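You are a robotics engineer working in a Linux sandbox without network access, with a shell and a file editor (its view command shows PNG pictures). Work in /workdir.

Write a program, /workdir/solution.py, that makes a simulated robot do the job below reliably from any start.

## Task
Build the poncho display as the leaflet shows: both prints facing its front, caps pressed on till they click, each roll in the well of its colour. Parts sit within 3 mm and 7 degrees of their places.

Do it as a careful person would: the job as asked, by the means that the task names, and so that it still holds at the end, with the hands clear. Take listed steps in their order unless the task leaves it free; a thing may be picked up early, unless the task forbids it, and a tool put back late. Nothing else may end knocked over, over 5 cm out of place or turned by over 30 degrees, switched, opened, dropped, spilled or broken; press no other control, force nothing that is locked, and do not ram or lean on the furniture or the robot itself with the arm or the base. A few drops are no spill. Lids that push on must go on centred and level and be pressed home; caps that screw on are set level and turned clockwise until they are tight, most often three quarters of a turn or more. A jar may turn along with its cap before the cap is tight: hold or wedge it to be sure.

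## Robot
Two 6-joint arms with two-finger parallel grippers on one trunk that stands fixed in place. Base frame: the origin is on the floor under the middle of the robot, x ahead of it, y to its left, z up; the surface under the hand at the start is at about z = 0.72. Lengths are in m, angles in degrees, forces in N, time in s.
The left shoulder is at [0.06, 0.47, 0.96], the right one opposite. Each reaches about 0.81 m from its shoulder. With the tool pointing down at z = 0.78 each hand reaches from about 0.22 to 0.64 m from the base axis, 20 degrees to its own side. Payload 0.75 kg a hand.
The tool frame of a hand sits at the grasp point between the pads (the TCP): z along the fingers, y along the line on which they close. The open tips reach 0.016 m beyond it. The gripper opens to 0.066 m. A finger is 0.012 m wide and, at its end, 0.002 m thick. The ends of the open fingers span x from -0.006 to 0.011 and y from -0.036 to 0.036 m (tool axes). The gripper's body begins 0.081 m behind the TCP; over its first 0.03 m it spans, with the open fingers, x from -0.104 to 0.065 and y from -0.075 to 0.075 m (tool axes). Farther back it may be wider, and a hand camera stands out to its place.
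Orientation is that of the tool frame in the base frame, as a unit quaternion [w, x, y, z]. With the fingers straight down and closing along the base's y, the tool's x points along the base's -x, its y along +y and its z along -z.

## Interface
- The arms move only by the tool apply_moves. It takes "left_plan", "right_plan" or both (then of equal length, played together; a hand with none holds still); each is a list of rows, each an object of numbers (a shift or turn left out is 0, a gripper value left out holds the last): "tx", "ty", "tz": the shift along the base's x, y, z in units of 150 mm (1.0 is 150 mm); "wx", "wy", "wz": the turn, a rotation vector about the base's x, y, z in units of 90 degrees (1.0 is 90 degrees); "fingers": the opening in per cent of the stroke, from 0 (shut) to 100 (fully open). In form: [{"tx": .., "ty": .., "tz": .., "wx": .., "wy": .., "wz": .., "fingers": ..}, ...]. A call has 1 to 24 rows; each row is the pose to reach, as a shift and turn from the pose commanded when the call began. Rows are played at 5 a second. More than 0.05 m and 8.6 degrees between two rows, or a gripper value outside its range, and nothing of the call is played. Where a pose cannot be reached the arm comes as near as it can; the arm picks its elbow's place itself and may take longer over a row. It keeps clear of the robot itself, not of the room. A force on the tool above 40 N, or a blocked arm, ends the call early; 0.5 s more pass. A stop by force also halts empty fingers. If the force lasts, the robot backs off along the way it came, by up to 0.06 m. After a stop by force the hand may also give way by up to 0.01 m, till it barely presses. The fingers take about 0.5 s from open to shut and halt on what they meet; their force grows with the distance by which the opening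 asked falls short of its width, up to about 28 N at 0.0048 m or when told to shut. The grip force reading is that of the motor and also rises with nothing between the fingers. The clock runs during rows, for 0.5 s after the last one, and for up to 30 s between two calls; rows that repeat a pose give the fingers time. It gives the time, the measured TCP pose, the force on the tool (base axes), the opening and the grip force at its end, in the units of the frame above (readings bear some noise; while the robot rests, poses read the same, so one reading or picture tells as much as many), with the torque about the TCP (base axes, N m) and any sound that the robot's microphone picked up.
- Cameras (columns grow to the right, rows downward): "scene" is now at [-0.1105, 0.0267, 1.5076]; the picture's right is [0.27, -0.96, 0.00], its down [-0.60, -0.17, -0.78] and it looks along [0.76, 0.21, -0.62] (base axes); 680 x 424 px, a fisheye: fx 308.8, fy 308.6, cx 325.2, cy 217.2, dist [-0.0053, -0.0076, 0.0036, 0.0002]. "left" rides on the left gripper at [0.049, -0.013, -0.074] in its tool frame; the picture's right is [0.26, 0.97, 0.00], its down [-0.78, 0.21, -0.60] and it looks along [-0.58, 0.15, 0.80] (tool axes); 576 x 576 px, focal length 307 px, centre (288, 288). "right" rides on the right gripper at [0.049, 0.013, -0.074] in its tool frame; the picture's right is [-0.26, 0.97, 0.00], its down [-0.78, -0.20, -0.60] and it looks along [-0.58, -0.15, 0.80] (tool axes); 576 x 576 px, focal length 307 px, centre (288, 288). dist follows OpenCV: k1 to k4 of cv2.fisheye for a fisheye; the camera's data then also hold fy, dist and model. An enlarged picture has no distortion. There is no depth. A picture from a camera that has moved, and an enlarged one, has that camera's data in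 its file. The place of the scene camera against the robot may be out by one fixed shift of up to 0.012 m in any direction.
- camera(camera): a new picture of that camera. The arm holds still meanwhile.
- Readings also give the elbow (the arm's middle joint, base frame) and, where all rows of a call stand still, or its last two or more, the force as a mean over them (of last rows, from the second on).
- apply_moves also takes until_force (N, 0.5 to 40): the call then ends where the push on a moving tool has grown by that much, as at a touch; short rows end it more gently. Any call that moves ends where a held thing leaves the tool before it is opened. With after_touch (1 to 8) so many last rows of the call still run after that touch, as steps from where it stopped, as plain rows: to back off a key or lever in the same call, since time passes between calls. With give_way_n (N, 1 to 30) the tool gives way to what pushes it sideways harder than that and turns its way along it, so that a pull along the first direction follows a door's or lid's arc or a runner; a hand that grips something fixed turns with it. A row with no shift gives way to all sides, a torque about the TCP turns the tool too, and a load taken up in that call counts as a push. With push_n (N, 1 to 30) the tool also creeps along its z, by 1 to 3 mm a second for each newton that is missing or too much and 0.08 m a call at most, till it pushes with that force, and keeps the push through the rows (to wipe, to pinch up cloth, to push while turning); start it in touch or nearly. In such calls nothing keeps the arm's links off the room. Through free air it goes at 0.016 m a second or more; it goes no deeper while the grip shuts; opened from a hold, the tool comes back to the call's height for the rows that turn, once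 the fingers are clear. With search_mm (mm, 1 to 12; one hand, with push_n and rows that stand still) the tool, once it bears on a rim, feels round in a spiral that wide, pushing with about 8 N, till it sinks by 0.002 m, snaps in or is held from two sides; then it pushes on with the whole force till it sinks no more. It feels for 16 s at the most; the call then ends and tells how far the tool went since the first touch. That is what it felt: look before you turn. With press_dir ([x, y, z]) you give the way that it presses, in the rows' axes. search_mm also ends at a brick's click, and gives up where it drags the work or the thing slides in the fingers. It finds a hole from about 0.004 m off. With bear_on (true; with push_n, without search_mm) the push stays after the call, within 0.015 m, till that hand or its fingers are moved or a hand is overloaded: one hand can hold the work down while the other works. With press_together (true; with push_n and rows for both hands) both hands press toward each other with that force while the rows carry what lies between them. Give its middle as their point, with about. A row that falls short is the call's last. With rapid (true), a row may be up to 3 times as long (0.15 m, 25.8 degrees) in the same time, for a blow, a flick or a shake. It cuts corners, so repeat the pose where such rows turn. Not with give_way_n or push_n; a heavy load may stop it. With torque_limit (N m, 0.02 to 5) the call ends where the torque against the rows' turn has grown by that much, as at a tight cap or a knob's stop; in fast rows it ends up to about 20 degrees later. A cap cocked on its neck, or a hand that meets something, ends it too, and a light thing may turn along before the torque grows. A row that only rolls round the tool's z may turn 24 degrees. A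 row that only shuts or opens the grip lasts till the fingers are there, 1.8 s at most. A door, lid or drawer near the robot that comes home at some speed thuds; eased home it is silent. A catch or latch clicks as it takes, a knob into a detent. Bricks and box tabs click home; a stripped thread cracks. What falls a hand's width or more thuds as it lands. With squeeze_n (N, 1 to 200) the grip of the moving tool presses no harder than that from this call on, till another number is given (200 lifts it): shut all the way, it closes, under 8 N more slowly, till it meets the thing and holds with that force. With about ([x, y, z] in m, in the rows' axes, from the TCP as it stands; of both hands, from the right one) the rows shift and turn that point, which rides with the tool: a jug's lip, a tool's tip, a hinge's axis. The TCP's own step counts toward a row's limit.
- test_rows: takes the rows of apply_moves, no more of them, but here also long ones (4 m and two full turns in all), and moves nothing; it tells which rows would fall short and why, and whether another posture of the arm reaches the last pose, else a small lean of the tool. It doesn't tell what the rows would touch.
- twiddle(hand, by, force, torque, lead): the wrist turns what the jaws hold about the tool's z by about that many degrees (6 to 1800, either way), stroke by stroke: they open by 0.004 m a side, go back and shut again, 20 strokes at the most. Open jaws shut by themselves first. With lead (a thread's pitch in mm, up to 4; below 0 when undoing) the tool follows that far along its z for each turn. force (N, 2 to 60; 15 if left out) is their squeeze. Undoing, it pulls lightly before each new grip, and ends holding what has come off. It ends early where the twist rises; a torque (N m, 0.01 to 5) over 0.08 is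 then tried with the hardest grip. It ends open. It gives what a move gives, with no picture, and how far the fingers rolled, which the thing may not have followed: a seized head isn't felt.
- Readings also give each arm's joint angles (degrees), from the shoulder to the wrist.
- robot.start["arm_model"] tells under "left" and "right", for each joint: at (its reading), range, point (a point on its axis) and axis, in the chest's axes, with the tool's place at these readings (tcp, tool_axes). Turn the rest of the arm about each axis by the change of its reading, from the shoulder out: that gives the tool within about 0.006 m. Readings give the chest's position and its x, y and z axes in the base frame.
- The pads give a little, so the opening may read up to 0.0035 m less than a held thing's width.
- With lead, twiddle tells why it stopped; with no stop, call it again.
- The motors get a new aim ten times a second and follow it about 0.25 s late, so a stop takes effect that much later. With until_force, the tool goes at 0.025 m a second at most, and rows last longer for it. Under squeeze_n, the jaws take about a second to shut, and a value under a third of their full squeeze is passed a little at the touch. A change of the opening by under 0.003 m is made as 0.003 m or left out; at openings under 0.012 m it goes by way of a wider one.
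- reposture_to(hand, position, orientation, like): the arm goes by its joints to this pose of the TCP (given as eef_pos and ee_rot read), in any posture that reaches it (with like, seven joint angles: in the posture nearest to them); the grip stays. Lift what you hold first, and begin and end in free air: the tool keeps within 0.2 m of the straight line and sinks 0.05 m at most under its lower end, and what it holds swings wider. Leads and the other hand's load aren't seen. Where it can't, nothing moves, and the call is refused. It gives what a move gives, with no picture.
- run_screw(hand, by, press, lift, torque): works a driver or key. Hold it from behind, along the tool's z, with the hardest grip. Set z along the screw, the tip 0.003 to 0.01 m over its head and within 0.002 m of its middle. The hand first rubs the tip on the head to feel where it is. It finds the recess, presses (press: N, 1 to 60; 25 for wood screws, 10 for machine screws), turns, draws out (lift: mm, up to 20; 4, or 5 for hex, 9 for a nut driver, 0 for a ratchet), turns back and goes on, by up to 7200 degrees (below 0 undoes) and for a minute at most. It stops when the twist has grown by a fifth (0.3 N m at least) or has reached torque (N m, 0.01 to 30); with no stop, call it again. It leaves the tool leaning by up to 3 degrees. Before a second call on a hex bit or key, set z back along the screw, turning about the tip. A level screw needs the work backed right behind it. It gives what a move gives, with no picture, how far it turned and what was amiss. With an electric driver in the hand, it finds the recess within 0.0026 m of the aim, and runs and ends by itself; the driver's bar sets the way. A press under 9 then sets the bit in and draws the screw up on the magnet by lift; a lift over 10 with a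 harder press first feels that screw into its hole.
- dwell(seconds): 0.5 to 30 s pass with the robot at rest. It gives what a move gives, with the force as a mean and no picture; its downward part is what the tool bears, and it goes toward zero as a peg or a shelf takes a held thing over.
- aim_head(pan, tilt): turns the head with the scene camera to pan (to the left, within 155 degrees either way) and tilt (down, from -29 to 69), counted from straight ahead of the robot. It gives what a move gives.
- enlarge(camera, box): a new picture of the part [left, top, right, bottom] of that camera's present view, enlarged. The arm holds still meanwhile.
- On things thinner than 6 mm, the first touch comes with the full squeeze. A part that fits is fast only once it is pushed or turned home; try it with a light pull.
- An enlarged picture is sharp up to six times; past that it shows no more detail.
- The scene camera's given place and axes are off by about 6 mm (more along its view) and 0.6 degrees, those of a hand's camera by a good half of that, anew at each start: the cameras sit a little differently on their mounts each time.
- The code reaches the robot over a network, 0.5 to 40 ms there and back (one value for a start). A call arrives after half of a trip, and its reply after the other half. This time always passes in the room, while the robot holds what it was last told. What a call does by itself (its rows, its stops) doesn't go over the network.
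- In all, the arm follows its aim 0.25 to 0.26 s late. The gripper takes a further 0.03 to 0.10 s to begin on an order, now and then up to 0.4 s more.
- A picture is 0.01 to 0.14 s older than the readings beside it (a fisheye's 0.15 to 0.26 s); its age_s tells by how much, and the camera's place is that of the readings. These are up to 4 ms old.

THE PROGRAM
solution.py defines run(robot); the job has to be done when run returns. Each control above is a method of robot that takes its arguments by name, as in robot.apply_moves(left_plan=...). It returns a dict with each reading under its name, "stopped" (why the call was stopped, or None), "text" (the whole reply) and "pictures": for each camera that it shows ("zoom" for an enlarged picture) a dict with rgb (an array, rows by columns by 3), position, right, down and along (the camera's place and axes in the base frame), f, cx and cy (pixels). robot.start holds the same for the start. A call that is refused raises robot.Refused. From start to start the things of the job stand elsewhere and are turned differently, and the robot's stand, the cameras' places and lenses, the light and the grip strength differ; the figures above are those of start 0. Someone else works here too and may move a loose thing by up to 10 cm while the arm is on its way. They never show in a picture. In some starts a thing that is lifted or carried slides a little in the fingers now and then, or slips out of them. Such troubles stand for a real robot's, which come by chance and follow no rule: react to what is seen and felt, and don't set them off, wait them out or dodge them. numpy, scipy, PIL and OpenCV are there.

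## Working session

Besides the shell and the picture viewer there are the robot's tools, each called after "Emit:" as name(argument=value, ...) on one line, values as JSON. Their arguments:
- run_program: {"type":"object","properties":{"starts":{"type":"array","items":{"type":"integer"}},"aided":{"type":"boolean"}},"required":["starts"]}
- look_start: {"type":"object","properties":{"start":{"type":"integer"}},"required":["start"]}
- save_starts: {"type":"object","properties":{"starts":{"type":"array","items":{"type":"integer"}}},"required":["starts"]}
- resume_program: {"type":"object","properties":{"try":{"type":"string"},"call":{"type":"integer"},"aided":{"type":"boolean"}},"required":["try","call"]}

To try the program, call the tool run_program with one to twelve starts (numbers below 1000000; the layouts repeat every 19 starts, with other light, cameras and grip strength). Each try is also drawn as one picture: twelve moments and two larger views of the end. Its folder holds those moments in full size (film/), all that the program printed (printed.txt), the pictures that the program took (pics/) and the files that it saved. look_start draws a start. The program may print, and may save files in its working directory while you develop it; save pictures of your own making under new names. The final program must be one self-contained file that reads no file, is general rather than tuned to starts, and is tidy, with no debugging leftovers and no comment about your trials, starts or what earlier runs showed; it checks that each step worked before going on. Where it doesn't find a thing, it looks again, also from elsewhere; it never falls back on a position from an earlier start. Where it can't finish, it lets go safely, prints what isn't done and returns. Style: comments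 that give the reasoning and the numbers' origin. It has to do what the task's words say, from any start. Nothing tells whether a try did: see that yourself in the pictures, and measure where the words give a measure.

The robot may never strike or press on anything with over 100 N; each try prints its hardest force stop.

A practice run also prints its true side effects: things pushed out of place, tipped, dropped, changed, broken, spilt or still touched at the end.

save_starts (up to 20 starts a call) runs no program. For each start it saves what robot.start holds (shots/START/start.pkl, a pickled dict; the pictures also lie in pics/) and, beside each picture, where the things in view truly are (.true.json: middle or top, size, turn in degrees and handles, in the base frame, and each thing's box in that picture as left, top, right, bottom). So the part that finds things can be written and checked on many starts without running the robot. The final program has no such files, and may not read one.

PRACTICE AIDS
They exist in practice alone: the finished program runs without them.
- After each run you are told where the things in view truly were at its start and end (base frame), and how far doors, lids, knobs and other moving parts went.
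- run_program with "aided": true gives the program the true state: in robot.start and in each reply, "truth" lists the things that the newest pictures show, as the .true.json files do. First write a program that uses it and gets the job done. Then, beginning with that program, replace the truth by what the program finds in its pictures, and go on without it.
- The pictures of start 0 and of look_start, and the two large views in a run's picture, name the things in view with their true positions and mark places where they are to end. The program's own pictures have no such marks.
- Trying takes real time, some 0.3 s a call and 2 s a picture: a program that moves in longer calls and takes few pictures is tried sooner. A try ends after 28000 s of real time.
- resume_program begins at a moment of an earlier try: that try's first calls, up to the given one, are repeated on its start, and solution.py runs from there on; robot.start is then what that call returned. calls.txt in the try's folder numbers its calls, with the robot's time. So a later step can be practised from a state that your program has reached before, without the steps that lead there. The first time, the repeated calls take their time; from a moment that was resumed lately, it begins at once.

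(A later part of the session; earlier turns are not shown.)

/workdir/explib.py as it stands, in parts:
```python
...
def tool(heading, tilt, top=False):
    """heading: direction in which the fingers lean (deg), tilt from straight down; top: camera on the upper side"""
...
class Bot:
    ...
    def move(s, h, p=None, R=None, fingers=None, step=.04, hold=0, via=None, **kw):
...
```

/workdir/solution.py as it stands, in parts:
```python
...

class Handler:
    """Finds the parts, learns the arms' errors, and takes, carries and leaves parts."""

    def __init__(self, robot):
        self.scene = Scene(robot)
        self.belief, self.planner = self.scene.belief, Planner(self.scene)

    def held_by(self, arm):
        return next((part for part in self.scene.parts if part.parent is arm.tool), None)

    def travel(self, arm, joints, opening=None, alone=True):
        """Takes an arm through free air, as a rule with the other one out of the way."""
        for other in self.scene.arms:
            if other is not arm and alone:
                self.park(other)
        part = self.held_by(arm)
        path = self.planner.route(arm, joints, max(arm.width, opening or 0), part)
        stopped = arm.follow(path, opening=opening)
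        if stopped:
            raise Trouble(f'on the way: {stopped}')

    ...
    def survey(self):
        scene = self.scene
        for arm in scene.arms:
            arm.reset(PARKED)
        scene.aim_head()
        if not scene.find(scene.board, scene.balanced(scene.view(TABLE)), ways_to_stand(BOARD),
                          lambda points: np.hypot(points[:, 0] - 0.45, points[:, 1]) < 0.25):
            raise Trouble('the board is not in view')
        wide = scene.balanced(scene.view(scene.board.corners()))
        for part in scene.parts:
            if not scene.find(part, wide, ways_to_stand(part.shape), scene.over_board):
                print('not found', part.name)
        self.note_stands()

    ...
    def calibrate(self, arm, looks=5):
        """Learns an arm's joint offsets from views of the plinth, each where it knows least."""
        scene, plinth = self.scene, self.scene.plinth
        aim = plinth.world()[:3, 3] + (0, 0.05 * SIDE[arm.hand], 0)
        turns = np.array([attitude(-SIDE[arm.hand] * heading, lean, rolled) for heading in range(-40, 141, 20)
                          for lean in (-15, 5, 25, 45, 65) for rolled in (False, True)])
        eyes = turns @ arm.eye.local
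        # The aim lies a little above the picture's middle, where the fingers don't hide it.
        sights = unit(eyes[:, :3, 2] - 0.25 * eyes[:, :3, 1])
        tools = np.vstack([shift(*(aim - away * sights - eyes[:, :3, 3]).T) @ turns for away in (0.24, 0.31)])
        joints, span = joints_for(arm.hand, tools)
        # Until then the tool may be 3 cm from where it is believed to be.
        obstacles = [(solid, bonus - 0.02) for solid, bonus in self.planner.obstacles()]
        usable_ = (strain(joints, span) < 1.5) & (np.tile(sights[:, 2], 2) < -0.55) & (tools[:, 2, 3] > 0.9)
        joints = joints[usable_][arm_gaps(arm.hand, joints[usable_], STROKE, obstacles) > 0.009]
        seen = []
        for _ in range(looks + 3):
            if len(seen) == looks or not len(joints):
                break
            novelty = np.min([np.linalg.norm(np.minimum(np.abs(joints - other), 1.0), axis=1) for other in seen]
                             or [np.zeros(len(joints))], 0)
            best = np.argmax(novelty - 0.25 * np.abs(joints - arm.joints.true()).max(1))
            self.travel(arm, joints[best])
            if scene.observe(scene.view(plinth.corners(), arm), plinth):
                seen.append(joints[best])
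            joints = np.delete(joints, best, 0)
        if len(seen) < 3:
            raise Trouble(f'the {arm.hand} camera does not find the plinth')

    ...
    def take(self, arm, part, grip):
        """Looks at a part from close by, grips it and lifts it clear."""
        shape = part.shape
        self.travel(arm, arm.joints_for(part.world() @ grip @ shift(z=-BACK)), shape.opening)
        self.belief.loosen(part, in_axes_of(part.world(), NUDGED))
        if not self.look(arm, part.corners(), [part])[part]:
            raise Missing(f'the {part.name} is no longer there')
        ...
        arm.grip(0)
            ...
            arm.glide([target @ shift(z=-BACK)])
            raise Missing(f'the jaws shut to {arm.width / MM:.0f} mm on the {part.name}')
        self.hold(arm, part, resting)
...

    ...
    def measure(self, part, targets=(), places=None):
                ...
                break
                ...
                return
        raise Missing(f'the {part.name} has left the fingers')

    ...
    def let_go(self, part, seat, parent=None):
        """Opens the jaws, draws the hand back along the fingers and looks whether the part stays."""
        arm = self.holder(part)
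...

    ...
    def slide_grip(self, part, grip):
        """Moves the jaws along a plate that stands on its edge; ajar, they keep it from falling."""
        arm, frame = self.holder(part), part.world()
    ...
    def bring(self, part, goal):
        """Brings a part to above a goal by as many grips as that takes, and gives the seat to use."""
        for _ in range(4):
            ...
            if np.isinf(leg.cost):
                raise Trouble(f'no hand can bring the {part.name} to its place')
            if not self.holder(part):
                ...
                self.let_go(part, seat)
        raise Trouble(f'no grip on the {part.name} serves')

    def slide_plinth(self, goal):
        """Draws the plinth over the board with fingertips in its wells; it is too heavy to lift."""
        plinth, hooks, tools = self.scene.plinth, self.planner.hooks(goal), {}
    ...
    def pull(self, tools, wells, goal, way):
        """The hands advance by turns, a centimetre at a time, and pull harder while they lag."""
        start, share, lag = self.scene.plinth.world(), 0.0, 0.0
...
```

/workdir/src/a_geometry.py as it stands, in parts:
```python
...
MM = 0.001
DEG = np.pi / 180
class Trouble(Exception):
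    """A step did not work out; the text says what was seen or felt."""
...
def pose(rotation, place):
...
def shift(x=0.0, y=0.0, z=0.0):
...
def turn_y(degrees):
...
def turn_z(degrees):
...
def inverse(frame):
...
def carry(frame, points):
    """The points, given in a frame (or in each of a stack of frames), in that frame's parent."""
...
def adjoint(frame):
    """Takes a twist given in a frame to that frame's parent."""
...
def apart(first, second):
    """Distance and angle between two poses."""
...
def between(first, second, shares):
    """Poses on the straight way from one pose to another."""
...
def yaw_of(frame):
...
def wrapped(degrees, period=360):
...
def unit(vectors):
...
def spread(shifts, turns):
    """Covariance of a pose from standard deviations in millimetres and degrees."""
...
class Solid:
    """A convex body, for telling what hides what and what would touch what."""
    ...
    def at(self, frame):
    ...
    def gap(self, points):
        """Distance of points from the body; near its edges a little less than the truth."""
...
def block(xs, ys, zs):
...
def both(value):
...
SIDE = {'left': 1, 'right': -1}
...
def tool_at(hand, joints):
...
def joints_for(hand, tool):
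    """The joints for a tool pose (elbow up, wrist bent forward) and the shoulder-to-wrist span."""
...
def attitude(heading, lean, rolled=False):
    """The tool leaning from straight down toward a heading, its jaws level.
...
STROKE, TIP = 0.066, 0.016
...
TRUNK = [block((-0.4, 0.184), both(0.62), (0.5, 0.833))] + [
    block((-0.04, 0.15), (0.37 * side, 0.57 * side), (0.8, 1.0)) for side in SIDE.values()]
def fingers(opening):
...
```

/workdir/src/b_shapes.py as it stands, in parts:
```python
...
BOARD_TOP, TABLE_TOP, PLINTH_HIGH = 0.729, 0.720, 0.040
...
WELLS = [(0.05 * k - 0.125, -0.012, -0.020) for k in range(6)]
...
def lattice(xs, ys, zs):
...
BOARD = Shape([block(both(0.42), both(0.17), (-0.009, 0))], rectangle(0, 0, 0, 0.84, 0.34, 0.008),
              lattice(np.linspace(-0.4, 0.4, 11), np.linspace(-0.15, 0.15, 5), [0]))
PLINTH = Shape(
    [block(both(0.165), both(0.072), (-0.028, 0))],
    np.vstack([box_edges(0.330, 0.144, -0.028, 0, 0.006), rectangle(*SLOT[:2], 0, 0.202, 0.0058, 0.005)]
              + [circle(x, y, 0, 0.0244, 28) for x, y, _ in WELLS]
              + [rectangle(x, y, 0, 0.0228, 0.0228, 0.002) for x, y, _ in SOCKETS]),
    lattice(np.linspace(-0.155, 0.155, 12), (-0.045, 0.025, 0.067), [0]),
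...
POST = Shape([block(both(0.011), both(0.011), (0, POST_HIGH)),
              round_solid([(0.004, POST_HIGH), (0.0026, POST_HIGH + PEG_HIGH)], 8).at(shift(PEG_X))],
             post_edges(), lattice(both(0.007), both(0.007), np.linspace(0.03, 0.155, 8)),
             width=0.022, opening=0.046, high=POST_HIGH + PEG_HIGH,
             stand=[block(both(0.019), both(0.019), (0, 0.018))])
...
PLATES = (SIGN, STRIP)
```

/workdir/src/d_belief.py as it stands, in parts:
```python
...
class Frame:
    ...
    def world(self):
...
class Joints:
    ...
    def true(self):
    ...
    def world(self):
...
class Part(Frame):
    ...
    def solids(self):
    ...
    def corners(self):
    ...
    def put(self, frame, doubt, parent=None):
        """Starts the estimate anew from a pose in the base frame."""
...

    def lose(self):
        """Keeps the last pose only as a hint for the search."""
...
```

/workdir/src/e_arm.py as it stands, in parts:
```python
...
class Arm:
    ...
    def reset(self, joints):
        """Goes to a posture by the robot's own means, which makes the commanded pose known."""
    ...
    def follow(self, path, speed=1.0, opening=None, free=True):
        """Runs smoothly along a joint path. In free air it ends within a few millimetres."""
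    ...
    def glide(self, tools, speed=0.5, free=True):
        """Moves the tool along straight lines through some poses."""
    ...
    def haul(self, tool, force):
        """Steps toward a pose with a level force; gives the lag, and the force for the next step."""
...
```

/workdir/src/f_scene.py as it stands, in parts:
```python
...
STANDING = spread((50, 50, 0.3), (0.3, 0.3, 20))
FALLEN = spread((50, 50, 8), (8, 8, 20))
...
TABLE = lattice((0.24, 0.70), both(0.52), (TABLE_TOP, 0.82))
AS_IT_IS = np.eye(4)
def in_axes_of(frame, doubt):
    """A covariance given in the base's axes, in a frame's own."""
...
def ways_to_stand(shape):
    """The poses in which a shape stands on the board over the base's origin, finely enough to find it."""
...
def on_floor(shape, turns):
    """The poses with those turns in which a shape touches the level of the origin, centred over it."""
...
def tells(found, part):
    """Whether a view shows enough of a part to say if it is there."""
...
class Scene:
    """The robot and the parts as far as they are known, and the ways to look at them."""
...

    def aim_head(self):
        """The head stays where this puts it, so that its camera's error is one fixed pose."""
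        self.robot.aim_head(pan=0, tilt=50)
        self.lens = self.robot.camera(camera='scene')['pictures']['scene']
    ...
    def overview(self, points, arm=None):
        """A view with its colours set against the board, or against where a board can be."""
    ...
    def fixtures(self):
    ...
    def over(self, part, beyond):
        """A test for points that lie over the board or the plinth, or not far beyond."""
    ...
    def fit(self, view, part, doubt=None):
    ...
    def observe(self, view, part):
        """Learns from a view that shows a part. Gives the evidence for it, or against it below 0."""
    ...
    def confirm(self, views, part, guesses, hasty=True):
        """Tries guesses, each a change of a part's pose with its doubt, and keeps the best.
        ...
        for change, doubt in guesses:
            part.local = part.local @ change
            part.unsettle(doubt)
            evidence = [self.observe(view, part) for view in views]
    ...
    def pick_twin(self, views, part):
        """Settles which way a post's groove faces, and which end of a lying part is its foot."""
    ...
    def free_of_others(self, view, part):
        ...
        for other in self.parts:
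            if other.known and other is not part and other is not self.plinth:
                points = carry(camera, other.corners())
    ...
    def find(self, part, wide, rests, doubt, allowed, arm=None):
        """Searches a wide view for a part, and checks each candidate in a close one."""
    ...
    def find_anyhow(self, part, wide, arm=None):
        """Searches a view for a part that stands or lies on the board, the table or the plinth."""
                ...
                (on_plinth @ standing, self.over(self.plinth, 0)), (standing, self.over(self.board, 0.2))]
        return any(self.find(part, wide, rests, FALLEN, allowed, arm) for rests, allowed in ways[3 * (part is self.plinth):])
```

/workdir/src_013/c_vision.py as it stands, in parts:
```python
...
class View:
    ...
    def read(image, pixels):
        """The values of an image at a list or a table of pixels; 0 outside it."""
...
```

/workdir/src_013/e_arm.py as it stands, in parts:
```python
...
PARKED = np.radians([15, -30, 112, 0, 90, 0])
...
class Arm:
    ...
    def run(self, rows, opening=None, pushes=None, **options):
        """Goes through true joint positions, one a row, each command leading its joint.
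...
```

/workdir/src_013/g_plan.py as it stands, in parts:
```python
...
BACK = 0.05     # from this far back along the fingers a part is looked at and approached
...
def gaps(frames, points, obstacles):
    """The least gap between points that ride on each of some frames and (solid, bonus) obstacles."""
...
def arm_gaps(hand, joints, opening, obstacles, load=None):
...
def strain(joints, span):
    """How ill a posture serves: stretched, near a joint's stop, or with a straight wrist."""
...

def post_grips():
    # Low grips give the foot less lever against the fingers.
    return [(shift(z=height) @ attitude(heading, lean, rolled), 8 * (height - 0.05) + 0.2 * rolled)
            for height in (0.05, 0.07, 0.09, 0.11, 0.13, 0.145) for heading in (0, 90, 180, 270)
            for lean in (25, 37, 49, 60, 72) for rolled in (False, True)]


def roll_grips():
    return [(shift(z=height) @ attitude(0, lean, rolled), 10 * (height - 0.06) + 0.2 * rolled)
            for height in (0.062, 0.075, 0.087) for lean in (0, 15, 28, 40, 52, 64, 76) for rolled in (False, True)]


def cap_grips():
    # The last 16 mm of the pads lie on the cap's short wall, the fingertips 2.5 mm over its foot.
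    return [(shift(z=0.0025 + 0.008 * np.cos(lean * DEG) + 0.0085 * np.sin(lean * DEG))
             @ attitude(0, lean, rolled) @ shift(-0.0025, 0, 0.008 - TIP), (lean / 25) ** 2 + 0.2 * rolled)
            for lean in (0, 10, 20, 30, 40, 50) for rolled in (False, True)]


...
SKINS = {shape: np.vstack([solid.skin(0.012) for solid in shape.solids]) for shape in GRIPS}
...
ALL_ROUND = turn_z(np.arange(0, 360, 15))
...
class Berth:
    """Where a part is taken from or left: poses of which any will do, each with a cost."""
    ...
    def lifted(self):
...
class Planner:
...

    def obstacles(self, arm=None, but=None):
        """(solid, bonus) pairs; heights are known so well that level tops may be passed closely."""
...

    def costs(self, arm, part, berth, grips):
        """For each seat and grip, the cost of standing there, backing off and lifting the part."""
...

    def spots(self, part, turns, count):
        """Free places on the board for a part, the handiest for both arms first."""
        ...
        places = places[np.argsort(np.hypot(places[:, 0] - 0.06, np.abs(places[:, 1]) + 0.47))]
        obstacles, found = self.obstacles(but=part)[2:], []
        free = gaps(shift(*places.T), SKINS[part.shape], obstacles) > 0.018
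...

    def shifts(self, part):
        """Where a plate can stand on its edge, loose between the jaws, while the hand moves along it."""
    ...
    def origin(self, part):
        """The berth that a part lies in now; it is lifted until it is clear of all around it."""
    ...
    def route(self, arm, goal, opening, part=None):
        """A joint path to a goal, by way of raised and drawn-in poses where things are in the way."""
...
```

```bash
cd /workdir; python3 - <<'EOF'
p='src/d_belief.py'; s=open(p).read()
s=s.replace('''    def lose(self):''','''    def move(self, change):
        """Changes the estimate in its own axes; its error stays the same motion in the room."""
        into, covariance = adjoint(inverse(change)), self.belief.covariance
        self.local = self.local @ change
        covariance[self.slot] = into @ covariance[self.slot]
        covariance[:, self.slot] = covariance[:, self.slot] @ into.T

    def lose(self):''')
open(p,'w').write(s)
p='src/f_scene.py'; s=open(p).read()
s=s.replace("            part.local = part.local @ change\n","            part.move(change)\n")
s=s.replace("if other.known and other is not part and other is not self.plinth:","if other.known and other not in (part, self.plinth) and other.parent is not part:")
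s=s.replace('''        return any(self.find(part, wide, rests, FALLEN, allowed, arm) for rests, allowed in ways[3 * (part is self.plinth):])
''','''        return part.shape not in (BOARD, PLINTH) and any(
            self.find(part, wide, rests, FALLEN, allowed, arm) for rests, allowed in ways)
''')
open(p,'w').write(s)

p='src/g_plan.py'; s=open(p).read()
old=s[s.index("def post_grips():"):s.index("def cap_grips():")]
s=s.replace(old,'''def post_grips():
    # Low grips give the foot less lever against the fingers. On a post that lies flat the
    # fingertips stay clear of the board only if they stop 11 mm short.
    return [(shift(z=height) @ attitude(heading, lean, rolled) @ shift(z=-short),
             8 * (height - 0.05) + 0.2 * rolled + 200 * short)
            for height in (0.05, 0.07, 0.09, 0.11, 0.13, 0.145) for heading in (0, 90, 180, 270)
            for lean, short in ((25, 0), (37, 0), (49, 0), (60, 0), (72, 0), (49, 0.0145), (60, 0.0125), (74, 0.011))
            for rolled in (False, True)]


def roll_grips():
    # The highest grip is partly on the rounded top. A roll that lies flat needs the short ones.
    return [(shift(z=height) @ attitude(0, lean, rolled) @ shift(z=-short), cost + 0.2 * rolled + 200 * short)
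            for height, cost in ((0.062, 0), (0.075, 0.15), (0.087, 1)) for rolled in (False, True)
            for lean, short in [(each, 0) for each in (0, 15, 28, 40, 52, 64, 76)] + [(52, 0.005), (70, 0.004)]]


''')
old=s[s.index("    def obstacles(self, arm=None, but=None):"):s.index("    def costs(self, arm, part, berth, grips):")]
s=s.replace(old,'''    def things(self, but=None):
        """All that stands up from the table, as (solid, bonus) pairs; a bonus is added to the gap."""
        scene, board = self.scene, self.scene.board.world()
        middle = shift(*board[:3, 3]) @ turn_z(wrapped(yaw_of(board) - 90, 180))
        # The leaflet leans backward on the table behind the board.
        leaflet = Solid.around([(x, y, z) for x, z in ((0.215, 0), (0.26, 0.27), (0.5, 0.27), (0.5, 0))
                                for y in both(0.3)]).at(middle)
        return [(solid, 0.003 * (part is scene.plinth)) for part in scene.parts if part.known and part is not but
                for solid in part.solids()] + [(solid, 0) for solid in TRUNK + scene.fixtures() + [leaflet]]

    def obstacles(self, arm=None, but=None):
        """Also the floors, and what is in one arm's way of the other."""
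        floors = [block(both(1), both(1), (0.5, TABLE_TOP)), self.scene.board.solids()[0]]
        # Heights are known so well that a floor may be passed closely: its gap counts 9 mm more,
        # but never more than fourfold, which keeps a real gap.
        result = [(floor, 0.009) for floor in floors] + [(Solid(f.corners, 4 * f.planes), 0) for f in floors]
        others = [solid for other in self.scene.arms if arm and other is not arm for solid in other.solids()]
        return result + self.things(but) + [(solid, 0) for solid in others]

''')
old=s[s.index("    def spots(self, part, turns, count):"):s.index("    def shifts(self, part):")]
s=s.replace(old,'''    def spots(self, part, turns):
        """Free places on the board for a part that has one of these turns, the handiest for both arms first."""
        board, seats = self.scene.board.world(), on_floor(part.shape, turns)
        places = carry(board, lattice(np.arange(-0.39, 0.391, 0.015), np.arange(-0.15, 0.151, 0.015), [0]))
        places = shift(*places[np.argsort(np.hypot(places[:, 0] - 0.06, np.abs(places[:, 1]) + 0.47))].T)
        things, skin, taken, found = self.things(but=part), SKINS[part.shape], [], []
        for place in places[gaps(places @ seats[0], skin, things) > 0.018]:
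            if len(found) < 5 and all(apart(place, other)[0] > 0.05 for other in taken):
                free = (place @ seats)[gaps(place @ seats, skin, things) > 0.017]
                taken.append(place)
                found.append(Berth(free, free[0, 2, 3] + 0.025, kind='rest'))
        return found

    def rests(self, part):
        """Where a part can wait for another grip. A well keeps a post from falling over."""
        if part.shape is POST:
            top = self.scene.plinth.world()
            return [Berth(top @ shift(*well) @ ALL_ROUND, top[2, 3] + 0.015, kind='rest') for well in WELLS[1:5]]
        return self.spots(part, ALL_ROUND)

''')
s=s.replace("self.obstacles(but=part)[2:]","self.things(but=part)")
open(p,'w').write(s)
EOF
cat > src/h_handling.py <<'EOF'


# -------------------------------------------------------------------------------- handling

# In the tool's frame: the jaws centre and align a part, but not along their pads, where it may
# also creep or slide later on.
GRIPPED = spread((2.5, 0.8, 2.5), (1.2, 3, 1.2))
CREPT = 0.1 * GRIPPED
SLID = spread((7, 0.4, 7), (0.5, 8, 0.5))
# In the base's axes: a part that stands free may have been nudged since it was last seen, and
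# one that has just been let go may have stopped short of its seat.
NUDGED = spread((2, 2, 0), (0.5, 0.5, 1.5))
LEFT_ALONE = spread((1.5, 1.5, 5), (1.5, 1.5, 2.5))
NEARBY = lattice(both(0.02), both(0.02), both(0.012))


class Handler:
    """Finds the parts, learns the arms' errors, and takes, carries and leaves parts."""

    def __init__(self, robot):
        self.scene = Scene(robot)
        self.planner = Planner(self.scene)

    def held_by(self, arm):
        return next((part for part in self.scene.parts if part.parent is arm.tool), None)

    def holder(self, part):
        return next((arm for arm in self.scene.arms if part.parent is arm.tool), None)

    def travel(self, arm, joints, opening=None, alone=True):
        """Takes an arm through free air, as a rule with the other one out of the way."""
        for other in self.scene.arms:
            if other is not arm and alone:
                self.park(other)
        arm.follow(self.planner.route(arm, joints, max(arm.width, opening or 0), self.held_by(arm)), opening=opening)

    def park(self, arm):
        if np.abs(arm.joints.true() - PARKED).max() > 8 * DEG:
            self.travel(arm, PARKED, alone=False)

    # Keeping track of the parts

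    def survey(self):
        """Finds the board, and the parts in their stands."""
        scene = self.scene
        for arm in scene.arms:
            arm.reset(PARKED)
        for pan in (0, 10, -10):
            scene.aim_head(pan)
            if scene.find(scene.board, scene.overview(TABLE), ways_to_stand(BOARD), STANDING,
                          lambda points: np.hypot(points[:, 0] - 0.45, points[:, 1]) < 0.25):
                break
        else:
            raise Trouble('the board is not in view')
        for _ in range(2):
            missing = [part for part in scene.parts if not part.known]
            wide = missing and scene.overview(scene.board.corners())
            for part in missing:
                scene.find(part, wide, ways_to_stand(part.shape), STANDING, scene.over(scene.board, 0.01))
        board = inverse(scene.board.world())
        scene.stands = [solid.at(board @ part.world()) for part in scene.parts if part.known
                        for solid in part.shape.stand]

    def views_of(self, arm, places):
        """Close views of some places, from a hand and from the head."""
        points = (places[:, None] + NEARBY).reshape(-1, 3)
        return [self.scene.view(points, arm), self.scene.view(points)]

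    def sight(self, part, views=None, doubt=NUDGED):
        """Measures a part that stands free; gives the evidence that it is still there."""
        views = views or [self.scene.view((part.corners()[:, None] + NEARBY).reshape(-1, 3))]
        return self.scene.confirm(views, part, [(AS_IT_IS, in_axes_of(part.world(), k * doubt)) for k in (1, 16)])

    def check(self, part, views=None, doubt=NUDGED):
        if self.sight(part, views, doubt) < 0:
            part.lose()
            raise Trouble(f'the {part.name} is not where it should be')

    def audit(self):
        """Looks over all loose things, which someone may have moved, and searches for lost ones."""
        scene = self.scene
        things, wide = [scene.board] + scene.parts, scene.view(TABLE)
        for part in things:
            if part.known and part.parent is None:
                found = scene.fit(wide, part)
                if tells(found, part) and found.share < part.shape.sure and self.sight(part) < 0:
                    part.lose()
        for part in things:
            if not part.known:
                for arm in scene.arms:
                    self.park(arm)
                # It may only have been hidden, or have been pushed a little.
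                part.put(part.world(), in_axes_of(part.world(), LEFT_ALONE))
                if self.sight(part) <= 0:
                    scene.find_anyhow(part, scene.overview(TABLE))

    def viewpoints(self, arm, aim):
        """Postures, well clear of everything, in which a hand's camera looks down at a point."""
        turns = np.array([attitude(-SIDE[arm.hand] * heading, lean, rolled) for heading in range(-40, 141, 20)
                          for lean in (-15, 5, 25, 45, 65) for rolled in (False, True)])
        eyes = turns @ arm.eye.local
        # The aim lies a little above the picture's middle, where the fingers don't hide it.
        sights = unit(eyes[:, :3, 2] - 0.25 * eyes[:, :3, 1])
        tools = np.vstack([shift(*(aim - away * sights - eyes[:, :3, 3]).T) @ turns for away in (0.24, 0.31)])
        joints, span = joints_for(arm.hand, tools)
        joints = joints[(strain(joints, span) < 1.5) & (np.tile(sights[:, 2], 2) < -0.55) & (tools[:, 2, 3] > 0.9)]
        # Before it is calibrated, a tool may be 3 cm from where it is believed to be.
        obstacles = [(solid, bonus - 0.02) for solid, bonus in self.planner.obstacles()]
        return joints[arm_gaps(arm.hand, joints, STROKE, obstacles) > 0.009]

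    def require(self, part):
        """Where the head has not found a part, the hands look behind whatever may hide it."""
        scene = self.scene
        for ahead, aside, arm in itertools.product((0.08, -0.12), (0.06, 0.28), scene.arms):
            if not part.known:
                aim = (scene.board.world()[0, 3] + ahead, aside * SIDE[arm.hand], BOARD_TOP + 0.03)
                joints = self.viewpoints(arm, aim)
                if len(joints):
                    self.travel(arm, joints[(tool_at(arm.hand, joints) @ arm.eye.local)[:, 2, 3].argmax()])
                    scene.find_anyhow(part, scene.overview(TABLE, arm), arm)
        if not part.known:
            raise Trouble(f'the {part.name} is nowhere to be seen')

    def calibrate(self, arm):
        """Learns an arm's joint offsets from four views of the plinth, in postures far apart."""
        scene, plinth, seen = self.scene, self.scene.plinth, []
        self.require(plinth)
        joints = self.viewpoints(arm, plinth.world()[:3, 3] + (0, 0.05 * SIDE[arm.hand], 0))
        for _ in range(min(7, len(joints))):
            novelty = np.min([np.linalg.norm(np.minimum(np.abs(joints - other), 1.0), axis=1) for other in seen]
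                             or [np.zeros(len(joints))], 0)
            best = np.argmax(novelty - 0.25 * np.abs(joints - arm.joints.true()).max(1))
            self.travel(arm, joints[best])
            # Had the plinth been moved meanwhile, that would pass for an error of the arm.
            view = scene.view(plinth.corners(), arm)
            self.check(plinth, doubt=0.01 * NUDGED)
            if scene.observe(view, plinth) > 0:
                seen.append(joints[best])
            if len(seen) == 4:
                return
            joints = np.delete(joints, best, 0)
        if len(seen) < 3:
            raise Trouble(f'the {arm.hand} camera does not find the plinth')

    def locate(self, targets, views):
        """Measures the plinth, or parts that sit in it; the head decides where close views fail."""
        if min([self.sight(target, views, 0.05 * NUDGED) for target in targets], default=1) <= 0:
            self.check(self.scene.plinth)

    # Holding a part

    def take(self, arm, part, grip):
        """Looks at a part from close by, grips it and lifts it; False if it lies otherwise than planned."""
        shape, planned = part.shape, part.world() @ grip
        self.travel(arm, arm.joints_for(planned @ shift(z=-BACK)), shape.opening)
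        views = self.views_of(arm, part.corners())
        self.check(part, views)
        self.scene.pick_twin(views, part)
        target, resting = part.world() @ grip, part.world()
        distance, angle = apart(planned, target)
        if distance > 0.008 or angle > 6 * DEG:
            return False
        arm.glide([target @ shift(z=-0.6 * BACK), target])
        self.shut_on(arm, part, resting)
        self.lift(part)
        return True

    def shut_on(self, arm, part, frame):
        """Grips a part, which from then on rides on the tool, centred between the jaws."""
        arm.grip(0)
        if not is_between(arm, part):
            part.lose()
            raise Trouble(f'the jaws shut to {arm.width / MM:.0f} mm on the {part.name}')
        local = inverse(arm.tool.world()) @ frame
        middle = inverse(local)[:3, 3] * ((1, 0, 1) if part.shape in PLATES else (0, 0, 1))
        local = shift(y=-carry(local, middle[None])[0, 1]) @ local
        part.put(arm.tool.world() @ local, seen_from(local, GRIPPED), arm.tool)

    def move_part(self, part, frames, speed=0.3, free=True):
        self.holder(part).glide(frames @ inverse(part.local), speed, free)

    def lift(self, part):
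        frame = part.world()
        self.move_part(part, [shift(z=self.planner.origin(part).clear - frame[2, 3]) @ frame], 0.25, free=False)

    def measure(self, part, targets=(), places=()):
        """Measures a held part anew, as it may have slid, and in the same views what it goes into."""
        arm, local = self.holder(part), part.local
        if not is_between(arm, part):
            part.lose()
            raise Trouble(f'the {part.name} has left the fingers')
        views = self.views_of(arm, np.vstack([part.corners(), *places]))
        guesses = [(AS_IT_IS, seen_from(local, doubt)) for doubt in (CREPT, SLID)]
        if self.scene.confirm(views, part, guesses, hasty=False) < 0:
            # It may have swung about the line between the pads.
            swung = turn_y(np.arange(-160, 181, 20)) @ local
            self.scene.confirm(views, part, [(inverse(local) @ each, seen_from(each, SLID)) for each in swung], False)
        self.locate(targets, views)

    def carry_to(self, part, berth):
        """Carries a part to above the seat of a berth that suits its grip best; gives that seat or None."""
        arm, grip = self.holder(part), inverse(part.local)
        costs = self.planner.costs(arm, part, berth, grip[None])[:, 0]
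        if np.isinf(costs.min(initial=np.inf)):
            return None
        self.travel(arm, arm.joints_for(berth.lifted()[costs.argmin()] @ grip))
        return berth.seats[costs.argmin()]

    def lower(self, part, seat):
        """Stands a held part down on the board or in a well."""
        plinth = self.scene.plinth
        self.measure(part, [plinth] if self.scene.over(plinth, 0)(seat[None, :3, 3]) else [], [seat[:3, 3]])
        self.move_part(part, [shift(z=0.008) @ seat, shift(z=-0.002) @ seat], 0.2, free=False)

    def let_go(self, part, seat, parent=None):
        """Opens the jaws, draws the hand back along the fingers and looks whether the part stays."""
        arm = self.holder(part)
        part.put(seat, in_axes_of(seat, LEFT_ALONE), parent)
        arm.grip(part.shape.opening)
        arm.glide([arm.tool.world() @ shift(z=-BACK)], free=False)
        views = self.views_of(arm, part.corners())
        self.locate([parent] if parent else [], views)
        self.check(part, views)
        self.scene.pick_twin(views, part)

    def put_down(self, part):
        """Frees a hand: the part is stood upright if that can be done, or else left as it is held."""
        as_held = ALL_ROUND @ pose(part.world()[:3, :3], np.zeros(3))
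        for berth in self.planner.rests(part) + self.planner.spots(part, as_held):
            seat = self.carry_to(part, berth)
            if seat is not None:
                self.lower(part, seat)
                return self.let_go(part, seat)
        raise Trouble(f'there is no room to put down the {part.name}')

    def slide_grip(self, part, grip):
        """Moves the jaws along a plate that stands on its edge; ajar, they keep it from falling."""
        arm, frame = self.holder(part), part.world()
        arm.grip(part.shape.width + 0.005)
        arm.glide([frame @ grip], 0.35, free=False)
        self.shut_on(arm, part, frame)
        self.lift(part)

    def bring(self, part, goal):
        """Brings a part to above a goal by as many grips as that takes, and gives the seat to use."""
        self.require(part)
        for _ in range(8):
            leg = self.planner.leg(part, goal, self.holder(part))
            if np.isinf(leg.cost):
                raise Trouble(f'no hand can bring the {part.name} to its place')
            if not self.holder(part):
                if not self.take(leg.arm, part, leg.grip):
                    continue
                self.measure(part)
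            seat = self.carry_to(part, leg.berth)
            if seat is None:
                continue
            if leg.berth is goal:
                return seat
            self.lower(part, seat)
            if leg.berth.kind == 'shift':
                self.slide_grip(part, leg.next_grip)
                self.measure(part)
            else:
                self.let_go(part, seat)
        raise Trouble(f'no grip on the {part.name} serves')

    def back_out(self):
        """After a trouble: lifts what is still held, and draws empty hands out of tight places."""
        for arm in self.scene.arms:
            part = self.held_by(arm)
            if part and not is_between(arm, part):
                part.lose()
            with suppress(Trouble):
                if self.held_by(arm):
                    self.lift(part)
                elif np.abs(arm.joints.true() - PARKED).max() > 8 * DEG:
                    arm.grip(arm.width + 0.012)
                    arm.glide([arm.tool.world() @ shift(z=-0.7 * BACK)], 0.3, free=False)

    # Moving the plinth

    def slide_plinth(self, goal):
        """Draws the plinth over the board with fingertips in its wells; it is too heavy to lift."""
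        plinth, hooks, tools = self.scene.plinth, self.planner.hooks(goal), {}
        if len(hooks) == 1:
            # One hand alone cannot steer it, so it only brings it within the other's reach.
            goal = between(plinth.world(), goal, min(1, 0.05 / apart(plinth.world(), goal)[0]))
        for arm, (well, hook) in hooks.items():
            self.travel(arm, arm.joints_for(shift(*(plinth.world() @ well)[:3, 3]) @ hook @ shift(z=-BACK)), 0,
                        alone=not tools)
            around = carry(plinth.world() @ well, lattice(both(0.06), both(0.06), [0]))
            self.locate([plinth], self.views_of(arm, around))
            tools[arm] = shift(*(plinth.world() @ well)[:3, 3]) @ hook
            arm.glide([tools[arm]], 0.3)
        # The fingers have play in the wells, so a first pull ends up to a centimetre short.
        for _ in range(2):
            way = max(apart(plinth.world() @ well, goal @ well)[0] for well, _ in hooks.values())
            if way > 0.008:
                tools = self.pull(tools, {arm: well for arm, (well, _) in hooks.items()}, goal, way)
        for arm in hooks:
            arm.glide([arm.tool.world() @ shift(z=-BACK)], 0.3, free=False)
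        self.check(plinth)

    def pull(self, tools, wells, goal, way):
        """The hands advance by turns, a centimetre at a time, and pull harder while they lag."""
        plinth, forces = self.scene.plinth, dict.fromkeys(wells, np.zeros(3))
        start, share, lags = plinth.world(), 0.0, dict.fromkeys(wells, 0.0)
        for _ in range(int(way / 0.01) + 8):
            share = min(1.0, share + 0.01 / way * (max(lags.values()) < 0.012))
            frame = between(start, goal, share)
            plinth.put(frame, in_axes_of(frame, spread((9, 9, 0.3), (0.2, 0.2, 3.5))))
            aims = {arm: shift(*((frame - start) @ well)[:3, 3]) @ tools[arm] for arm, well in wells.items()}
            for arm in wells:
                lags[arm], forces[arm] = arm.haul(aims[arm], forces[arm])
            if share == 1 and max(lags.values()) < 0.003:
                break
        for arm in wells:
            arm.run([arm.joints.true()] * 2)
        self.check(plinth)
        return {arm: shift(*(arm.tool.world() - aims[arm])[:2, 3]) @ aims[arm] for arm in wells}


def is_between(arm, part):
    """Whether the jaws' opening fits a part; the pads give by up to 3.5 mm."""
    return -0.0035 < arm.width - part.shape.width < 0.003


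def seen_from(local, doubt):
    """A covariance given in the tool's frame, in that of a held part."""
    into = adjoint(inverse(local))
    return into @ doubt @ into.T
EOF
python3 - <<'EOF'
p='/workdir/src/f_scene.py'; s=open(p).read()
s=s.replace('''    def aim_head(self):''','''    def aim_head(self, pan):''').replace("pan=0, tilt=50","pan=pan, tilt=50")
open(p,'w').write(s)
p='/workdir/src/h_handling.py'; s=open(p).read()
i=s.index("\n\ndef is_between"); tail=s[i:]; s=s[:i]
s=s.replace("\n\nclass Handler:", tail+"\n\nclass Handler:")
open(p,'w').write(s)
EOF
```

```text
(no output)
```

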